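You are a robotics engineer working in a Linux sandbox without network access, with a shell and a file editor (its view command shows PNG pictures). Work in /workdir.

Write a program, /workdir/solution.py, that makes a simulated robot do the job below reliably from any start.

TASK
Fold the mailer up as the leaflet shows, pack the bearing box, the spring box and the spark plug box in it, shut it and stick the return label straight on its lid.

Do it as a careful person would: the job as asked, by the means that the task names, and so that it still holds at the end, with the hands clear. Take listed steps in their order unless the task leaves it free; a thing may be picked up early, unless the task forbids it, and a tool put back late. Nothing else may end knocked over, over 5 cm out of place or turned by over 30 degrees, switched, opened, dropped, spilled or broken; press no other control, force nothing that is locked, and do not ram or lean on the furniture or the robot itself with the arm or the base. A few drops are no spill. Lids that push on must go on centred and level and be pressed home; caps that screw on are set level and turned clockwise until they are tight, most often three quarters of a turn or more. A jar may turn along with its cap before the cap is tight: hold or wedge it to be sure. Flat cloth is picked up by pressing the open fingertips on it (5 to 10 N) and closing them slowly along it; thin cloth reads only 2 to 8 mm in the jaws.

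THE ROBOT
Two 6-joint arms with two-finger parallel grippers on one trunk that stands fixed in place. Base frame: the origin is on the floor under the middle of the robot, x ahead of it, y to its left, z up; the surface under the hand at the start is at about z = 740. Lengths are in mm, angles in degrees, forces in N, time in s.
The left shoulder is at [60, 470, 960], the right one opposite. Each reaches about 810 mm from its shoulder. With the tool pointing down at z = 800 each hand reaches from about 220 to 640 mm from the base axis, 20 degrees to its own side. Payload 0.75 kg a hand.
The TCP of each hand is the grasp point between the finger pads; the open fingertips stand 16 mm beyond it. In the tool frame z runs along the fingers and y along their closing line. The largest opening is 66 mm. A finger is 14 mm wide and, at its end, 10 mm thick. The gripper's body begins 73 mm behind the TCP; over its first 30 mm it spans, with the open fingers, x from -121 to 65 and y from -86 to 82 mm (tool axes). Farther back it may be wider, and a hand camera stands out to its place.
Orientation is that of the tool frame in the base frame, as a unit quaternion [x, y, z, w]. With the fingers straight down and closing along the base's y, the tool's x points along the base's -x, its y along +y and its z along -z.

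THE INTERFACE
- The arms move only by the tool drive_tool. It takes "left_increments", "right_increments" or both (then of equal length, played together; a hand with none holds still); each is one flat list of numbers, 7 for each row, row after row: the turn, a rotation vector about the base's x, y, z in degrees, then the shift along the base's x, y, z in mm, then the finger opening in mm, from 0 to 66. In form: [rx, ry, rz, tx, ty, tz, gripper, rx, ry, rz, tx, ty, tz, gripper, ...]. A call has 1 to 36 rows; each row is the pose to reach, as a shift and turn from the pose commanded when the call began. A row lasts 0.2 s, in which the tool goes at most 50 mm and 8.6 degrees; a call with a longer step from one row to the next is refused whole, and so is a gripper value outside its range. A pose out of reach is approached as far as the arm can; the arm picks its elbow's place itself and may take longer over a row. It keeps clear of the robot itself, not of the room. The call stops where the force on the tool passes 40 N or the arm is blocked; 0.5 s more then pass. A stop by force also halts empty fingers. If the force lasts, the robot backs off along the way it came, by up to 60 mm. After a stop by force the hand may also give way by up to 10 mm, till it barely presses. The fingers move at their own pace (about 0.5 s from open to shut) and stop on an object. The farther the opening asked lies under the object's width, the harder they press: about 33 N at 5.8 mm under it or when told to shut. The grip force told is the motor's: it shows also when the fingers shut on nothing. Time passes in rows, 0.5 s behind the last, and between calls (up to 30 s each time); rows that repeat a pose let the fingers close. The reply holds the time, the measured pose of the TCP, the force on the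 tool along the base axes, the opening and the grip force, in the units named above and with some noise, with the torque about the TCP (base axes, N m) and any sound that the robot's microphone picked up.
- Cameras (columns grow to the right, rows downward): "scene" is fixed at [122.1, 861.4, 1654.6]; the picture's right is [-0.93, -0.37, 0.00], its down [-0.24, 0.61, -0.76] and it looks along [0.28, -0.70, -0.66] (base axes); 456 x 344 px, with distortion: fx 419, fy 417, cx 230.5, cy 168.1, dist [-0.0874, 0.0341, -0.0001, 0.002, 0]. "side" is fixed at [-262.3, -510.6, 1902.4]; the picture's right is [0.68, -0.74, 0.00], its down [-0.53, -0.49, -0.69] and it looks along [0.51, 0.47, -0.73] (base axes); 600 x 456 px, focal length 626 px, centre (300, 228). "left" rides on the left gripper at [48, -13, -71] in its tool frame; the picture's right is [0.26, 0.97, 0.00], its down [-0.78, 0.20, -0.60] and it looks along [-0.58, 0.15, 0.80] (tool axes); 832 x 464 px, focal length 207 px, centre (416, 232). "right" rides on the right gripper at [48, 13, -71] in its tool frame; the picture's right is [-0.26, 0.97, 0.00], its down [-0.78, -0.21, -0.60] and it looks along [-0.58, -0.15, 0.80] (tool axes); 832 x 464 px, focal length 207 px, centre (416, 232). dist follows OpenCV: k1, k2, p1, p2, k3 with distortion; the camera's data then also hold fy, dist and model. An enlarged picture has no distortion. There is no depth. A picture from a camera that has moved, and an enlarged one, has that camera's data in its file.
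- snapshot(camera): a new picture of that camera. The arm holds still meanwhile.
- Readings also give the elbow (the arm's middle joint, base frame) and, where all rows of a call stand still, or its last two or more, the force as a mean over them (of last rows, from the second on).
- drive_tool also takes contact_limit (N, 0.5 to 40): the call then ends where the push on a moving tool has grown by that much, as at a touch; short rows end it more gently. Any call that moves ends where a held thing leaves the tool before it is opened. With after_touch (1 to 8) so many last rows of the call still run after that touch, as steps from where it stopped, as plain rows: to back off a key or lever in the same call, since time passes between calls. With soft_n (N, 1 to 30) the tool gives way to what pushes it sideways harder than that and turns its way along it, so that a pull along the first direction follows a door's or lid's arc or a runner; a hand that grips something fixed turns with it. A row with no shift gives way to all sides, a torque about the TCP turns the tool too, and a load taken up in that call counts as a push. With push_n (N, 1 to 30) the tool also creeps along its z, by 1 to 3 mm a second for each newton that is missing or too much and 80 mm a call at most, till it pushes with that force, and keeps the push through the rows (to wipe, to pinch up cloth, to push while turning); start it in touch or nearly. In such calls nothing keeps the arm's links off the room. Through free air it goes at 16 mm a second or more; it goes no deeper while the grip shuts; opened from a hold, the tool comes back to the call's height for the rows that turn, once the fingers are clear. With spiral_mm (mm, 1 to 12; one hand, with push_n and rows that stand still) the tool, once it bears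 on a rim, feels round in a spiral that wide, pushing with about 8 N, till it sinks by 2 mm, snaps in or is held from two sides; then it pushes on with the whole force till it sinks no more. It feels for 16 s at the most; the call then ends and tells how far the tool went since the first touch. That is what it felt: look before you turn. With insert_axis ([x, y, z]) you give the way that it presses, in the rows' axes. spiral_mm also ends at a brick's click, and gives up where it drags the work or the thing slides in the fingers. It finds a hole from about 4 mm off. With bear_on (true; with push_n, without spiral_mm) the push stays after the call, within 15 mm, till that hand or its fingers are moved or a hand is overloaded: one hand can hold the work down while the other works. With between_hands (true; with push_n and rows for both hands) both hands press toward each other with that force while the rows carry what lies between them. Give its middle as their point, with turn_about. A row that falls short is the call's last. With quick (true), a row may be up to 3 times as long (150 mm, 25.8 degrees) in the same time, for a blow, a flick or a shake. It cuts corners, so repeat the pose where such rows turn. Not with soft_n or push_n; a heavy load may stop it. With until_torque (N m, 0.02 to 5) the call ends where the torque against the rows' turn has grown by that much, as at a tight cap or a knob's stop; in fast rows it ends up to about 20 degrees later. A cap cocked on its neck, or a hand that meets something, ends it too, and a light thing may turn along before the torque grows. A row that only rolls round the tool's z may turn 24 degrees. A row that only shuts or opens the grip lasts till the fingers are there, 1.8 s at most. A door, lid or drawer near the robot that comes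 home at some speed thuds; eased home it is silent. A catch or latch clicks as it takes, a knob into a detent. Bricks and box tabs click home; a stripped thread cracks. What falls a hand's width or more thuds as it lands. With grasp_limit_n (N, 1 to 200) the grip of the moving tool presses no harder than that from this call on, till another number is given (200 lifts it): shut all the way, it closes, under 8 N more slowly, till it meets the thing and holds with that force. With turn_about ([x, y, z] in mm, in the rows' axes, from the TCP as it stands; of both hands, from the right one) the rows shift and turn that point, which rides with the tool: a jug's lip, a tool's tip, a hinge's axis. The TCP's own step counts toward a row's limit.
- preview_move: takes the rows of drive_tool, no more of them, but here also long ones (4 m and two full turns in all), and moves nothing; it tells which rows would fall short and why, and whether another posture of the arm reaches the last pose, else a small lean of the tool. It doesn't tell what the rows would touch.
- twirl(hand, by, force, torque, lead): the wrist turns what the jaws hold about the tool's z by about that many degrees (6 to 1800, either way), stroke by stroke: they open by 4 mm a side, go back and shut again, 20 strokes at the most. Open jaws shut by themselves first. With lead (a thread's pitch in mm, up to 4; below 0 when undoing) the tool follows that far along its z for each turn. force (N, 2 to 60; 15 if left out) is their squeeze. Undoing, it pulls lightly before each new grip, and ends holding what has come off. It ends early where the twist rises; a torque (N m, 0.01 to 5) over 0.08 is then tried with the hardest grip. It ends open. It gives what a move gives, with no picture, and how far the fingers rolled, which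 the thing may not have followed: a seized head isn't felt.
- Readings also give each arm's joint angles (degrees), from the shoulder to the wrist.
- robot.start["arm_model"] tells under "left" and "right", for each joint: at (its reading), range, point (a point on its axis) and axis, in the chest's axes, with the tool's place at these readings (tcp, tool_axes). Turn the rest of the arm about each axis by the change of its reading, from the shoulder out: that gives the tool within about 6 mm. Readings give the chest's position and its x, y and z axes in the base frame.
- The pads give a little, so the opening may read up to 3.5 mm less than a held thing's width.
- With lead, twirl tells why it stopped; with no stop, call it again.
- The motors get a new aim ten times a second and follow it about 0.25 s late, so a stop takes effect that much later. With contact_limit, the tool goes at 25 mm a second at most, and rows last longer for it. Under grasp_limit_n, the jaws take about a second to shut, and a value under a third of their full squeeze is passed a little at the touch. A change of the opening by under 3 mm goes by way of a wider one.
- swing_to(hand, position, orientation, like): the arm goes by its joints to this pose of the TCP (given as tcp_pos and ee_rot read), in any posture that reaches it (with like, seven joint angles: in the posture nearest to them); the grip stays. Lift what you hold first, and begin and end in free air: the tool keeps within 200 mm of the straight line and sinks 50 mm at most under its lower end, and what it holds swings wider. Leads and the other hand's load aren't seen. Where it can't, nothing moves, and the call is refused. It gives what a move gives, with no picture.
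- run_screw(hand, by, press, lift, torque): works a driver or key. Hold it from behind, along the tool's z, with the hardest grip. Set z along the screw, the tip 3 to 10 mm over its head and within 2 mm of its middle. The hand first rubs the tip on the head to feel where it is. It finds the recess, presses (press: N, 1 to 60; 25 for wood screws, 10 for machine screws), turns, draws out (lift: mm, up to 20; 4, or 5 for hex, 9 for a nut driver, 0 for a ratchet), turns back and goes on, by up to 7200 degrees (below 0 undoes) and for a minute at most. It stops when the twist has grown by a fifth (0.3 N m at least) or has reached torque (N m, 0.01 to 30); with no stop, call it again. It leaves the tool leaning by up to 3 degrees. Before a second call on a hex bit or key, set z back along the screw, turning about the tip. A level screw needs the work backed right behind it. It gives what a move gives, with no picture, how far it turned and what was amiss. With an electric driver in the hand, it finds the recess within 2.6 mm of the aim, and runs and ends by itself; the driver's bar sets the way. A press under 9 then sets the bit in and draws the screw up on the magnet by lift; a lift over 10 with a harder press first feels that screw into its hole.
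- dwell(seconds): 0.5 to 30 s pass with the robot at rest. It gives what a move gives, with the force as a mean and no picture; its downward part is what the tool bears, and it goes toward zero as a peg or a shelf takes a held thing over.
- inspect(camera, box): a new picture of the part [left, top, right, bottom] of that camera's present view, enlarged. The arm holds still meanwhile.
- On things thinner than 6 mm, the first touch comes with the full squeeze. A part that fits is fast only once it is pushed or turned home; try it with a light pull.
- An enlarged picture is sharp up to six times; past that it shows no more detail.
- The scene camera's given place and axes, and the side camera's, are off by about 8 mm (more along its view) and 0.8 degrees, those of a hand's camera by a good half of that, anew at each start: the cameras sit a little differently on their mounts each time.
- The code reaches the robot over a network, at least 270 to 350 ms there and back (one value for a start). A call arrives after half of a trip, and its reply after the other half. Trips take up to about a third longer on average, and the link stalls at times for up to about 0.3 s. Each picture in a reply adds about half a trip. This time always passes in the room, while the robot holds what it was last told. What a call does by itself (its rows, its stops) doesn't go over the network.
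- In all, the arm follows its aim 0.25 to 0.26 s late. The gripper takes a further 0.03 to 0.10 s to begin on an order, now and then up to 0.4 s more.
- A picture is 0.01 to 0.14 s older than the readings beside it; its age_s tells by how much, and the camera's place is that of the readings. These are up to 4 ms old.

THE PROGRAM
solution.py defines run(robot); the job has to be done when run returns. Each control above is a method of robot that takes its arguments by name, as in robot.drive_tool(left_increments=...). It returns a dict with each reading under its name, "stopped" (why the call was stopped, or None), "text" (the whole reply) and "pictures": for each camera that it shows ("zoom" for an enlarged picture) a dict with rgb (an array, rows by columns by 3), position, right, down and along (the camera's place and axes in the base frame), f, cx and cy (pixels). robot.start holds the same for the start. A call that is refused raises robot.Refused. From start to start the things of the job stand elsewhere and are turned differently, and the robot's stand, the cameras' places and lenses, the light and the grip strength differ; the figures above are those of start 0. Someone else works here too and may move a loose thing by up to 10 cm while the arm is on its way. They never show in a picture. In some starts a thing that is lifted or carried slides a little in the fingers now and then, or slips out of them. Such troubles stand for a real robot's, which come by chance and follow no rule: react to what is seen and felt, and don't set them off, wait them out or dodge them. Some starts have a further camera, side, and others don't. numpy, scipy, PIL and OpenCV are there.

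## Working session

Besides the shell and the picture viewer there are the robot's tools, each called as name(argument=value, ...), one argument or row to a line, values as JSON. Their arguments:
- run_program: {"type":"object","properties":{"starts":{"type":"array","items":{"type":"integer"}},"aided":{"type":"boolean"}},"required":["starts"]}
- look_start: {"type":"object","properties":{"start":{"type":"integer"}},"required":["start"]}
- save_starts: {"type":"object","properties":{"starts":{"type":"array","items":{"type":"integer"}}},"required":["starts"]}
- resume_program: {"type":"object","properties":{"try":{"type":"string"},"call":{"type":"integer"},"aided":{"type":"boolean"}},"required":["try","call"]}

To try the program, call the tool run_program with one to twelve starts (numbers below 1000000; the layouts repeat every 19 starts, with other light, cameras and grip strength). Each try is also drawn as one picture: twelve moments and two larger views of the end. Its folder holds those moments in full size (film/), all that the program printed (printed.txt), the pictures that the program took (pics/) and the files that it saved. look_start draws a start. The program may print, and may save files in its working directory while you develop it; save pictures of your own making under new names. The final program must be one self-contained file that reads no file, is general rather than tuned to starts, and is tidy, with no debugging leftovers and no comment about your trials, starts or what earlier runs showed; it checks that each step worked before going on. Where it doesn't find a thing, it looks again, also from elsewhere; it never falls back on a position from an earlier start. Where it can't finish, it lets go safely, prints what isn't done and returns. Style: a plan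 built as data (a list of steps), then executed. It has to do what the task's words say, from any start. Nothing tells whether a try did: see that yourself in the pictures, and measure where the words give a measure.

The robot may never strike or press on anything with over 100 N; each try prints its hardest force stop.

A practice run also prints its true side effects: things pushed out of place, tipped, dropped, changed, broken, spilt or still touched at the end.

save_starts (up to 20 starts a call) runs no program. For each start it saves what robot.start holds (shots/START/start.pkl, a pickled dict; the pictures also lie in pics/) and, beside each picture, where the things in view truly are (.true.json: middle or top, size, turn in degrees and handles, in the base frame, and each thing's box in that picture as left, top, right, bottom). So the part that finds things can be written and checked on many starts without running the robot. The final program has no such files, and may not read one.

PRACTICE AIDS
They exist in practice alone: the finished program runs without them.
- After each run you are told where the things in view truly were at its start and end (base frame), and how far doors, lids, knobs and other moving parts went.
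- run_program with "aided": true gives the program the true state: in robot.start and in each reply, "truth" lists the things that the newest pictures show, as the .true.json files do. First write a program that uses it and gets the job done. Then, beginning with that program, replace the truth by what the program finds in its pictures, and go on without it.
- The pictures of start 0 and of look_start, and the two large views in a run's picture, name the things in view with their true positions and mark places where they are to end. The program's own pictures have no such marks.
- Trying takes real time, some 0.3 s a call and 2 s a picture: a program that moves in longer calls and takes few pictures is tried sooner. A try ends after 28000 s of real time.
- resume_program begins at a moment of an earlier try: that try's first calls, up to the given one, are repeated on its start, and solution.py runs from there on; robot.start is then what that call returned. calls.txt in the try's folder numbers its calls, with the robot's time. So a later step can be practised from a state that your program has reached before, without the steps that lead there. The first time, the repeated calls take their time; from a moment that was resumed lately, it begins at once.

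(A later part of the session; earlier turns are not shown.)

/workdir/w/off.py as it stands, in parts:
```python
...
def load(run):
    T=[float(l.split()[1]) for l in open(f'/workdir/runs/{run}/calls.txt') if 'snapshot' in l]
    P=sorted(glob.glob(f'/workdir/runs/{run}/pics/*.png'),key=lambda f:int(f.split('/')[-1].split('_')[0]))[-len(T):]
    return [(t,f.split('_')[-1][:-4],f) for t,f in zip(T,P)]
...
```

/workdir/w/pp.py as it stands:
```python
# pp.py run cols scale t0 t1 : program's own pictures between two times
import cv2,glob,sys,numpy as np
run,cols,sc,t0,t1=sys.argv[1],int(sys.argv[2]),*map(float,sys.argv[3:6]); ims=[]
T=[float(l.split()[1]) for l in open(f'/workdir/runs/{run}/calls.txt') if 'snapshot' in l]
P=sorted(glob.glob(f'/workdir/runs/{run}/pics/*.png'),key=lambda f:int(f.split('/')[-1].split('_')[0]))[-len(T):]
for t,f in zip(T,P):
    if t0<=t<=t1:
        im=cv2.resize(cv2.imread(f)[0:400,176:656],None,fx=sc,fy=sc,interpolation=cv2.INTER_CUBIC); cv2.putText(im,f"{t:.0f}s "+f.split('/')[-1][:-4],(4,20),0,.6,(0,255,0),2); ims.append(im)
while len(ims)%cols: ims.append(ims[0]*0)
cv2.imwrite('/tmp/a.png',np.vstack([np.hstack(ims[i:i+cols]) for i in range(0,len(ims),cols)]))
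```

View /tmp/b.png

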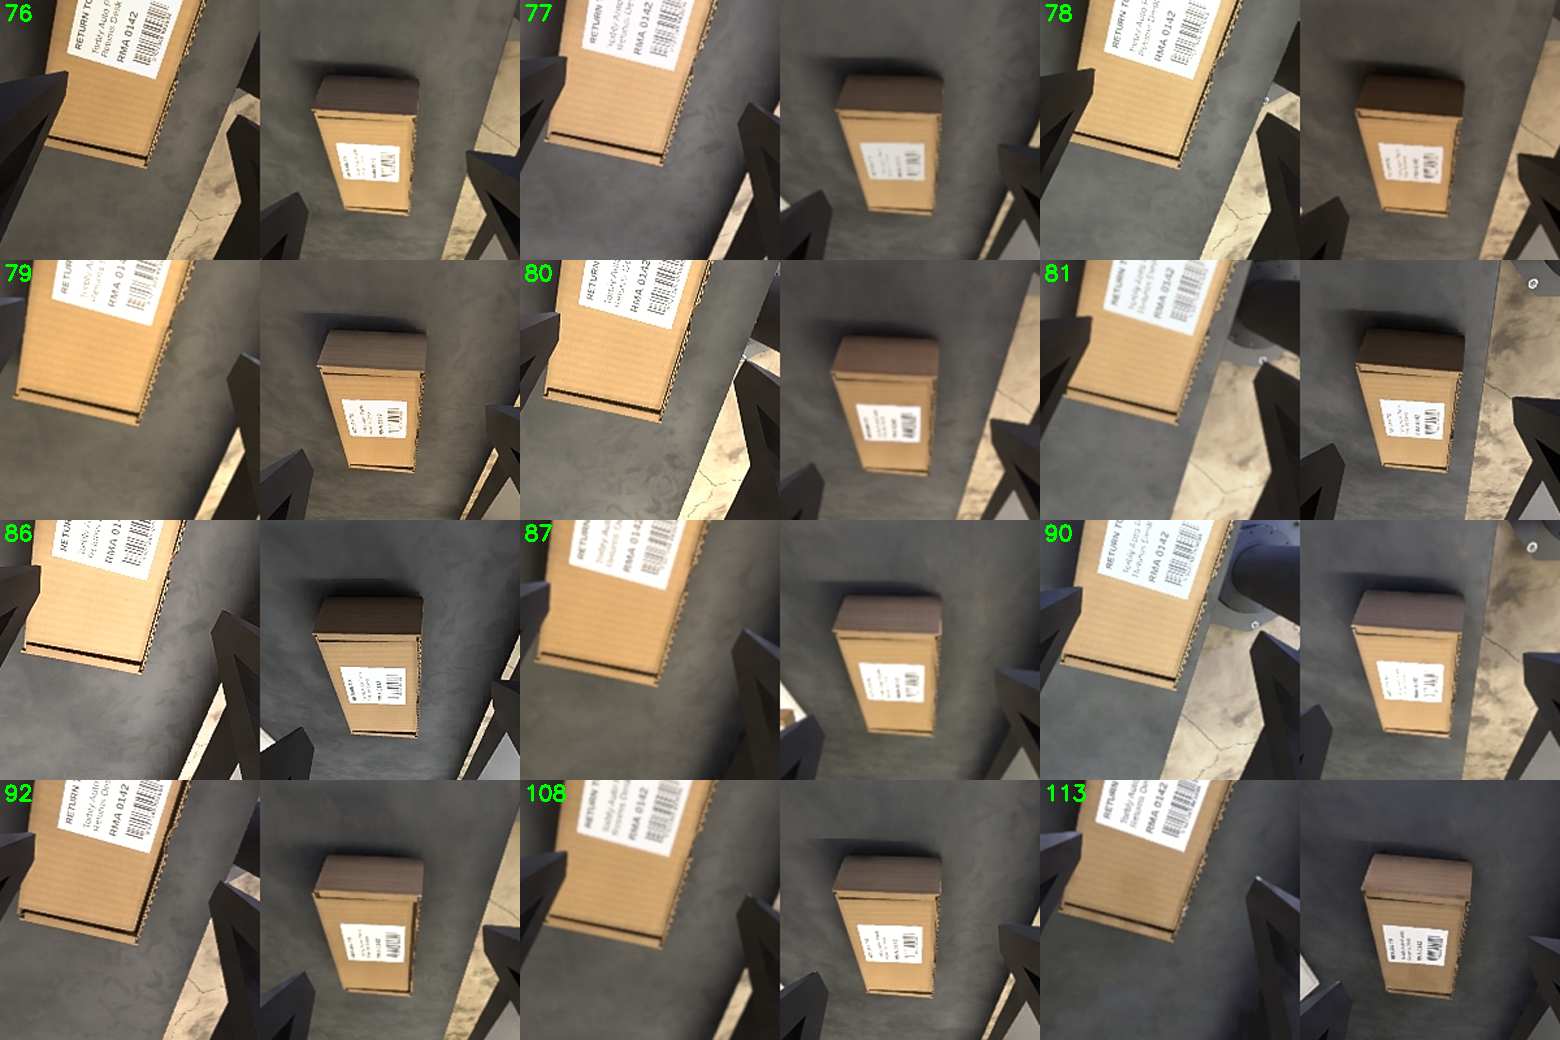

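View /tmp/a.png

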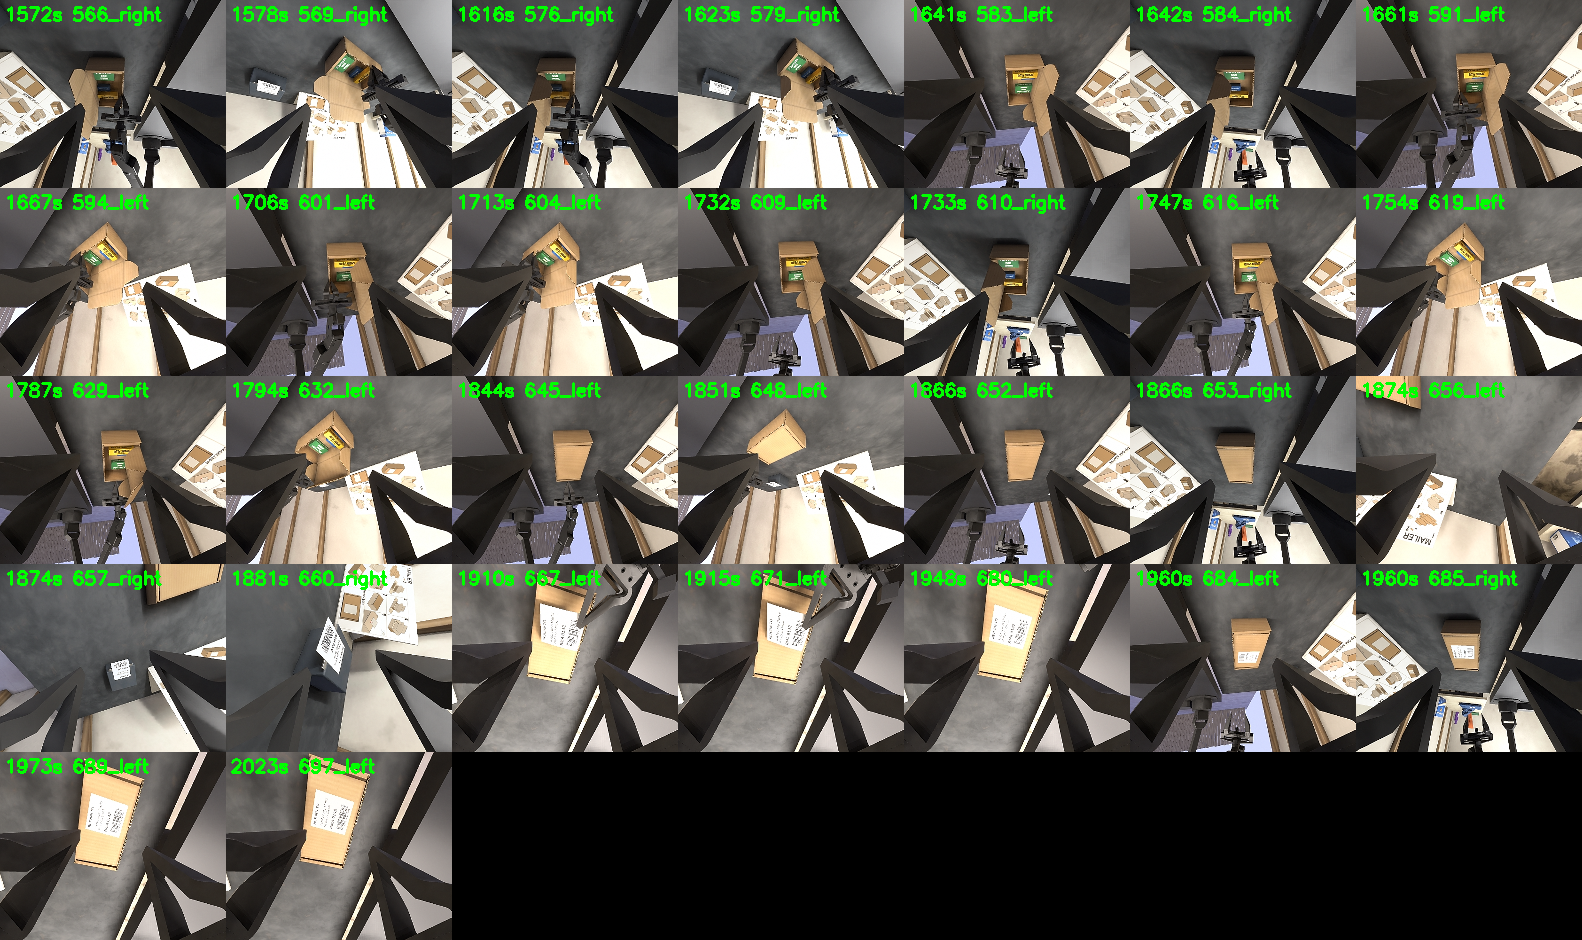

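```bash
cd /workdir; python3 - <<'E'
import cv2,glob,json,numpy as np
run='076_start86'
T=[float(l.split()[1]) for l in open(f'runs/{run}/calls.txt') if 'snapshot' in l]
P=sorted(glob.glob(f'runs/{run}/pics/*.png'),key=lambda f:int(f.split('/')[-1].split('_')[0]))[-len(T):]
print([(round(t),f.split('_')[-1][0],*np.round(json.load(open(f[:-4]+'.json'))['position'][:2]).astype(int).tolist()) for t,f in zip(T,P) if 1120<t<1580])
rows=[]
for run in ['076_start92','076_start78']:
    T=[float(l.split()[1]) for l in open(f'runs/{run}/calls.txt') if 'snapshot' in l]
    P=sorted(glob.glob(f'runs/{run}/pics/*.png'),key=lambda f:int(f.split('/')[-1].split('_')[0]))[-len(T):]
    L=[(t,f) for t,f in zip(T,P) if 'left' in f][-8:]
    ims=[]
    for t,f in L:
        im=cv2.imread(f)[0:330,316:516].copy(); cv2.putText(im,f'{run[9:]} {t:.0f}',(4,20),0,.6,(0,255,0),2); ims.append(im)
    rows.append(np.hstack(ims))
cv2.imwrite('/tmp/b.png',np.vstack(rows))
E
python3 w/pp.py 076_start86 5 0.62 1140 1330
```

```text
[(1121, 'r', 171, -236), (1143, 'r', 302, -278), (1150, 'r', 170, -236), (1185, 'r', 302, -276), (1192, 'r', 171, -237), (1246, 'r', 302, -276), (1252, 'r', 170, -236), (1314, 'r', 306, -274), (1321, 'r', 174, -233), (1338, 'l', 302, 320), (1338, 'r', 309, -271), (1352, 'l', 576, 426), (1356, 'l', 590, 414), (1378, 'l', 387, 50), (1386, 'l', 384, 50), (1396, 'l', 299, 318), (1397, 'r', 304, -274), (1410, 'l', 446, 393), (1414, 'l', 462, 382), (1437, 'l', 386, 31), (1445, 'l', 386, 32), (1454, 'l', 299, 319), (1455, 'r', 302, -274), (1466, 'l', 437, 172), (1474, 'l', 397, 332), (1474, 'r', 397, -337), (1484, 'l', 480, 333), (1484, 'r', 331, -258), (1498, 'l', 326, 84), (1507, 'l', 331, 403), (1511, 'l', 319, 387), (1529, 'l', 385, 41), (1538, 'l', 386, 39), (1551, 'l', 299,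 317), (1552, 'r', 305, -273), (1572, 'r', 297, -330), (1578, 'r', 167, -290)]
```

View /tmp/b.png

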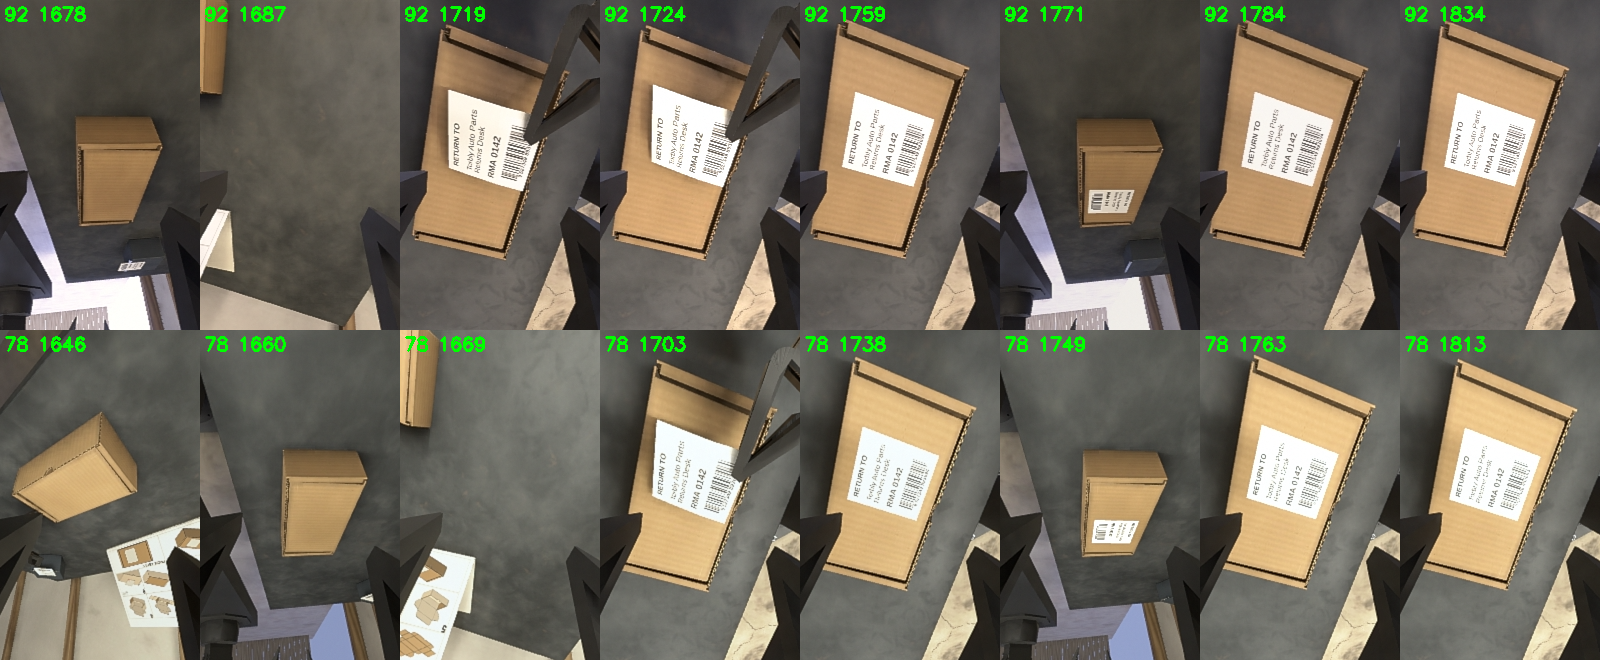

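View /tmp/a.png

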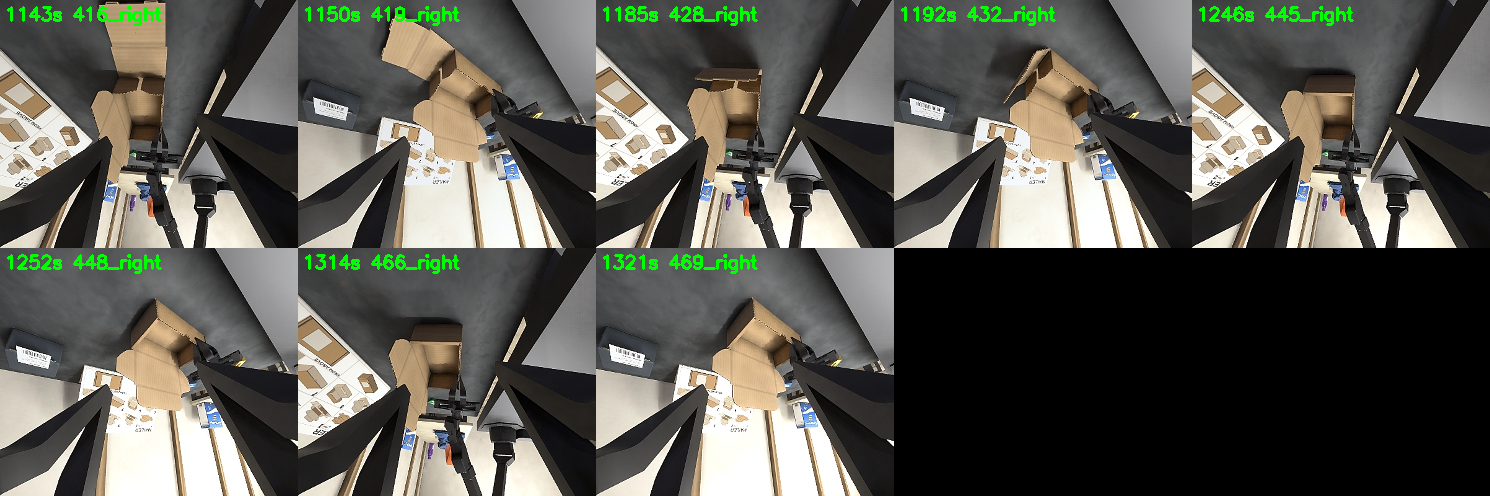

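```bash
cd /workdir; python3 w/pp.py 076_start86 5 0.65 1440 1575; sed -n '/^def grips\|^class Packing/,/^class Shutting/p' s/e_pack.py; awk '$2>1525 && $2<1575' runs/076_start86/calls.txt | cut -c1-150
```

```text
class Packing(Folding):
    """The left hand moves the boxes. A grip is the tool's axes in the box's frame, whose x runs along the box."""

    def other_boxes(self, name):
        return [place.out(box_body(other)) for other, place in self.boxes.items() if other != name]

    def in_tray(self, name):
        return (abs(self.mailer.into(self.boxes[name].origin)[:2]) < (85, 42)).all() and bool(self.locked)

    def grip_room(self, name, place, grip):
        """How much room the left arm has to come down on a box that lies at this place."""
        p, R = place.out(grip_point(name)), place.R @ grip
        marks = [p - R[:, 2] * 100, p]
        if not self.m.can('left', WORLD, [Key(marks[0], R, swing=True, rows=1), *map(Key, marks)]):
            return -1
        others = self.other_boxes(name) + [self.mailer.out(slab) for slab in self.standing()]
        return min(self.room('left', mark, R, grip_opening(name), others) for mark in marks)

    def best_grip(self, name, place, leans):
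        """The grip with the most room, and that room."""
        length, width, _ = BOXES[name]
        options = [(turn(Z * a) @ aim(lean(tilt, 0), X), abs(tilt) / 20)
                   for a in range(0, 360, 90 if length == width else 180) for tilt in leans]
        rated = [(grip, self.grip_room(name, place, grip), cost) for grip, cost in options]
        return max(rated, key=lambda option: min(option[1], 18) - option[2] + option[1] / 100)[:2]

    def seek(self, name):
        """Look for a box all over the table."""
        x, y, _ = self.mailer.origin
        self.find_box(name, self.overview() + self.shoot_from(left=(480, 330, 330, 0, (560, 260)), right=FAR_EYES[0])
                      + self.shoot_from(left=(x - 40, y + 60, 330, -90, (x, y + 60))))

    def sight(self, name, place, slack):
        """Where the box is, if the left hand sees it near this place; else the hand draws back and it is sought."""
        try:
            seen = self.find_box(name, self.shoot('left'))
        except Failed:
            seen = 0
        shift = place.into(self.boxes[name].origin)[:2]
        spin = wrap(self.boxes[name].yaw - place.yaw, 90 if name == 'bearing box' else 180)
        if seen > 0.5 and np.linalg.norm(shift) < slack and abs(spin) < slack:
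            return place.moved(*shift, spin)
        self.go(WORLD, left=[Key(self.m.arms['left'].tips()[0] - self.m.arms['left'].tips()[1][:, 2] * 50)])
        if seen <= 0.5:
            self.seek(name)
        return None

    def fetch(self, name):
        """Draw a box that is hard to grip to a better place, under one fingertip."""
        start, corners, others = self.boxes[name], filled([box_body(name)]), self.other_boxes(name)
        about = [*others, self.leaflet.out(LEAFLET), *map(self.mailer.out, self.standing(0))]
        inward, top, options = unit((SHOULDER['left'] - start.origin) * (1, 1, 0)), Z * (BOXES[name][2] + 3), []
        for way, far in itertools.product(map(polar, range(90, 271, 30)), (45, 80)):
            places = [Frame(*(start.origin + way * d)[:2], start.yaw) for d in np.linspace(12, far, 5)]
            if min(distance(place.out(corners), about) for place in places) > 6:
                options += [(self.best_grip(name, places[-1], ANY_LEAN)[1], way, far)]
        for _, way, far in sorted(options, key=lambda option: -option[0]):
            for R in (aim(inward * sind(tilt) + Z * cosd(tilt), inward) for tilt in (20, 32, 44)):
                p = start.origin + top - way * 5
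                marks = [p - R[:, 2] * 100, p, p + way * far, p + way * far - R[:, 2] * 100]
                if (min(self.room('left', mark, R, 0, others) for mark in marks) > 6
                        and self.m.can('left', WORLD, [Key(marks[0], R, swing=True), *map(Key, marks)])):
                    return self.draw(name, p - start.origin, R, way, far)

    def draw(self, name, p, R, way, far):
        self.go(WORLD, left=[Key(self.boxes[name].origin + p - R[:, 2] * 100, R, 66, swing=True)])
        place = self.sight(name, self.boxes[name], 15)
        if place:
            p, pull = place.origin + p, way * 4 - Z * 7
            self.go(WORLD, left=[Key(p + Z * 12, grip=0), Key(p, rows=2), Key(p, push=-Z * 7, rows=3), Key(push=pull, rows=2),
                                 Key(p + way * far, push=pull, rows=far // 5), Key(rows=3), Key(p + way * far + Z * 15),
                                 Key(p + way * far - R[:, 2] * 100, grip=66)])
            self.find_box(name, self.shoot('left'))

    def pick(self, name, leans):
        """Lift a box; tells the grip."""
        p, opening = grip_point(name), grip_opening(name)
        for _ in range(5):
            place = self.boxes[name]
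            grip, room = self.best_grip(name, place, leans)
            if room < 2:
                raise Failed(f'the {name} is out of reach')
            self.go(place, left=[Key(p - grip[:, 2] * 100, grip, 66, swing=True)])
            place = self.sight(name, place, 15)
            if place:
                self.go(place, left=[Key(p - grip[:, 2] * 30 + Z * 5, grip)])
                place = self.sight(name, place, 6)
            if place:
                break
        else:
            raise Failed(f'the {name} is not clearly seen')
        self.go(place, left=[Key(p - grip[:, 2] * 25, grip, opening, rows=2), Key(p, rows=3), Key(p, grip=0, rows=4), Key(rows=2)])
        self.check_grip(name)
        self.loads['left'] = name, grip
        self.go(place, True, left=[Key(p + Z * 20, rows=2), Key(p - grip[:, 2] * 70 + Z * 20)])
        self.check_grip(name)
        return grip

    def grips(self, name):
        return -6 < self.m.opening('left') - BOXES[name][1] < 4

    def check_grip(self, name):
        if not self.grips(name):
            raise Failed(f'the {name} is not between the jaws')

    def set_down(self, place):
        name, grip = self.loads['left']
        p = grip_point(name)
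        self.go(place, True, left=[Key(p - grip[:, 2] * 70 + Z * 20, grip, swing=True), Key(p + Z * 20), Key(p + Z, rows=3)])
        self.check_grip(name)
        del self.loads['left']
        self.go(place, left=[Key(grip=grip_opening(name), rows=3), Key(rows=1), Key(p - grip[:, 2] * 30), Key(p - grip[:, 2] * 100, grip=66)])
        self.find_box(name, self.shoot('left'))

    def put_back(self):
        """A box that is still between the jaws goes back to where it was taken from."""
        name, p = self.loads['left'][0], self.m.arms['left'].tips()[0]
        if self.grips(name):
            self.go(WORLD, True, left=[Key((*p[:2], max(p[2], TABLE + 105)))])
            self.set_down(self.boxes[name])
        self.loads.pop('left', None)

    def sweep(self):
        """Convex bodies round all places that the blank and the hands at work on it will pass."""
        blank = np.vstack(OUTLINES)
        parts = [place.out(blank) for place in [*self.glide(self.station('back'), 1, 9), self.station('ears')]]
        parts += [self.station(stage).out(np.vstack([blank, room])) for stage, room in (('front', FLAP_ROOM), ('tray', EAR_ROOM))]
        return [np.vstack([corners - Z * 80, corners + Z * 80]) for corners in parts]

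    def well_placed(self, name, place, zone, room=5):
        return ((not zone or distance(place.out(filled([box_body(name)])), zone) > 15 + room)
                and self.best_grip(name, place, PACKING_LEAN)[1] > room)

    def set_aside(self, name, zone=()):
        """Unless a box lies clear of the zone and can be gripped for packing, move it to the nearest place where it does."""
        if self.tries:
            self.seek(name)
        for _ in range(3):
            if not self.in_tray(name) and self.best_grip(name, self.boxes[name], ANY_LEAN)[1] < 8:
                self.fetch(name)
        if self.in_tray(name) or self.well_placed(name, self.boxes[name], zone):
            return
        grip = self.pick(name, ANY_LEAN)
        start, corners, others = self.boxes[name], filled([box_body(name)]), self.other_boxes(name)

        def gap(place):
            return distance(place.out(corners), others)
        places = [Frame(*p) for p in itertools.product(range(320, 590, 25), range(360, 536, 25), range(0, 360, 45))
                  if p[1] <= max(460, self.leaflet.origin[1] + 430)]
        for place in sorted(places, key=lambda place: np.linalg.norm(place.origin - start.origin) - 5 * min(gap(place), 60)):
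            if (gap(place) > 22 and self.leaflet.into(place.out(corners))[:, 1].min() > -430
                    and self.grip_room(name, place, grip) > 7 and self.well_placed(name, place, zone, 10)):
                return self.set_down(place)
        raise Failed(f'there is no room for the {name}')

    def make_room(self, name):
        self.set_aside(name, self.sweep())

    def pack(self, name):
        """Lower a box into the tray, allowing for how far it has slid in the jaws."""
        self.set_aside(name)
        if self.in_tray(name):
            return
        self.pick(name, PACKING_LEAN)
        (x, tilt, drop), width = SLOTS[name], BOXES[name][1]
        R = turn(Y * tilt) @ turn(Z * 90) @ aim(lean(PACKING_LEAN[0], 0), X)
        p, above = vec(x, 4, CARD + drop + abs(sind(tilt)) * width / 2) + grip_point(name), vec(x / 2, -4, 105)
        self.go(None, True, left=[Key((-300, -50, 130), R, swing=True), Key(above)])
        self.check_grip(name)
        held = self.mailer.moved(*above[:2], 90, above[2] - grip_point(name)[2])
        found, seen = measure(self.shoot('left'), name, box_body(name) @ turn(X * tilt).T, held)
        p -= Y * held.into(found.origin)[0] * (seen > 0.25)
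        self.go(None, True, left=[Key(p + (-x / 10, 0, 25)), Key(p, rows=4)])
        del self.loads['left']
        self.go(left=[Key(rows=1), Key(grip=width + 7, rows=3), Key(rows=1), Key(p + (-x / 8, 0, 30), rows=3), Key(above), Key(grip=66, rows=3)])
        self.find_box(name, self.shoot('left'))
        self.go(left=[Key((-250, -40, 130))])
        if not self.in_tray(name):
            raise Failed(f'the {name} is not in the tray')


class Shutting(Packing):
491 1527.4 s drive_tool
492 1528.8 s dwell
493 1529.2 s snapshot
494 1532.1 s drive_tool
495 1536.0 s drive_tool
496 1537.4 s dwell
497 1537.7 s snapshot
498 1541.2 s drive_tool
499 1549.3 s drive_tool
500 1550.6 s dwell
501 1551.0 s snapshot
502 1551.7 s snapshot
503 1557.9 s drive_tool
504 1562.6 s drive_tool
505 1568.0 s drive_tool
506 1569.7 s drive_tool
507 1571.1 s dwell
508 1571.5 s snapshot
```

View /tmp/a.png

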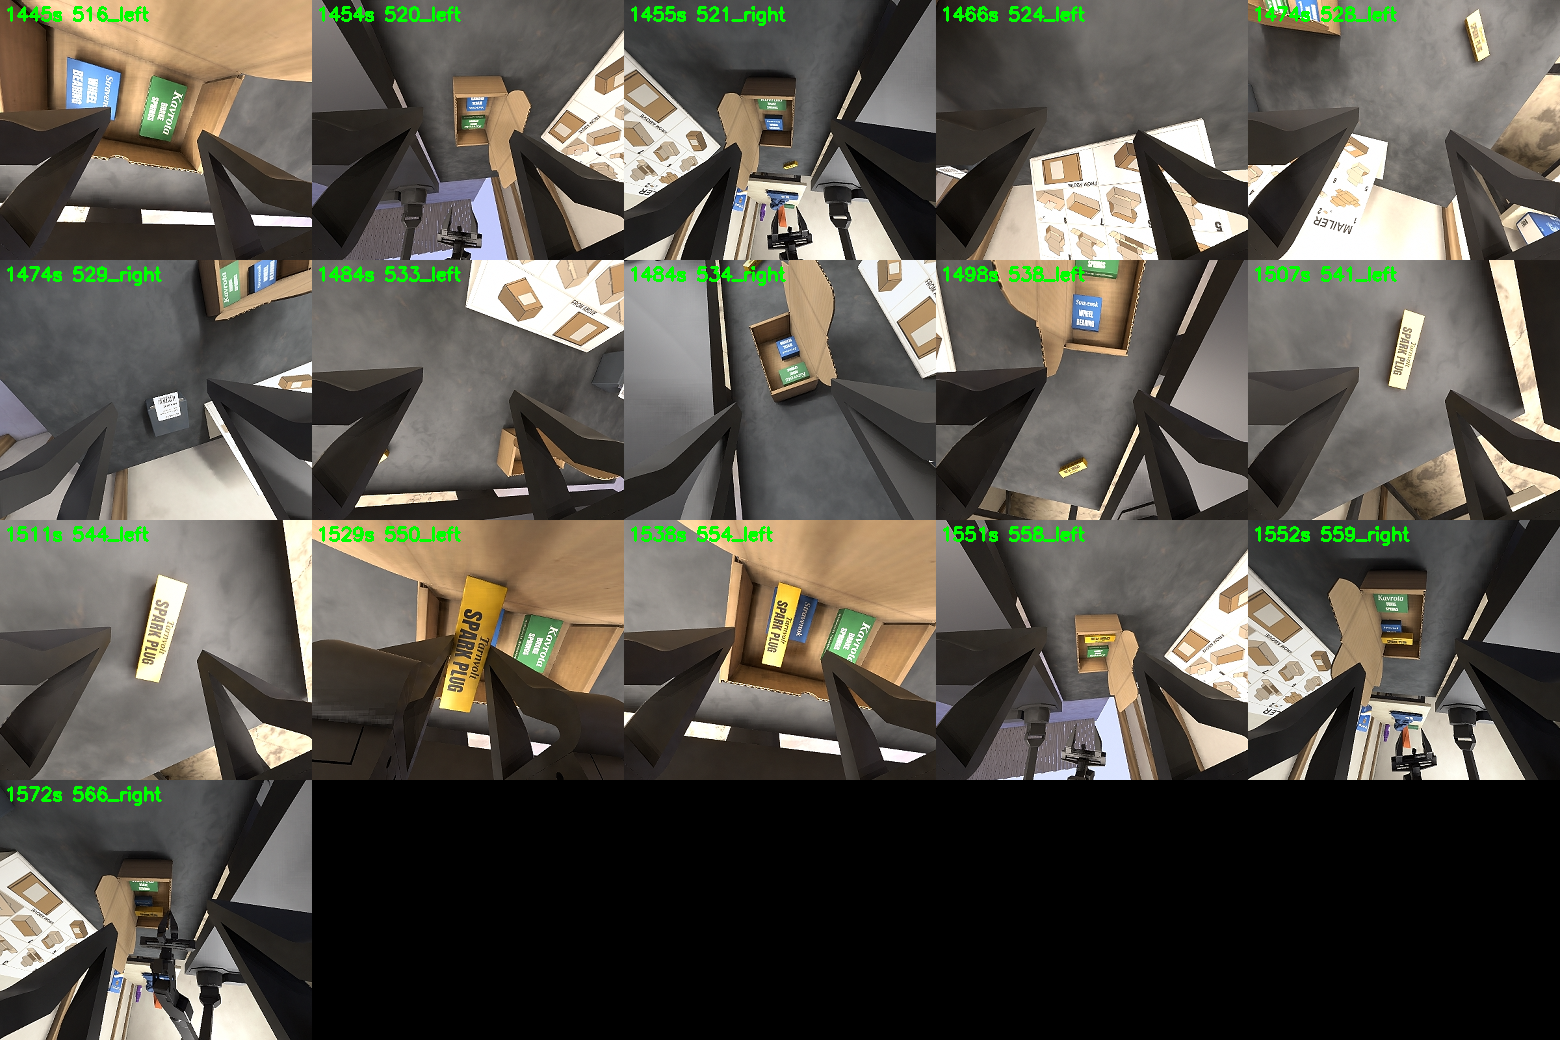

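```bash
cd /workdir; ls; cmp solution.py old/solution_076.py && echo same; wc -l solution.py s/*.py
```

```text
old
pics
runs
s
shots
solution.py
start0
w
same
  1877 solution.py
   326 s/a_geo.py
   192 s/b_bot.py
   360 s/c_see.py
   131 s/c_watch.py
   365 s/d_fold.py
   249 s/e_pack.py
   111 s/f_label.py
   143 s/g_job.py
   110 s/x_dev.py
   102 s/x_dry.py
  3966 total
```

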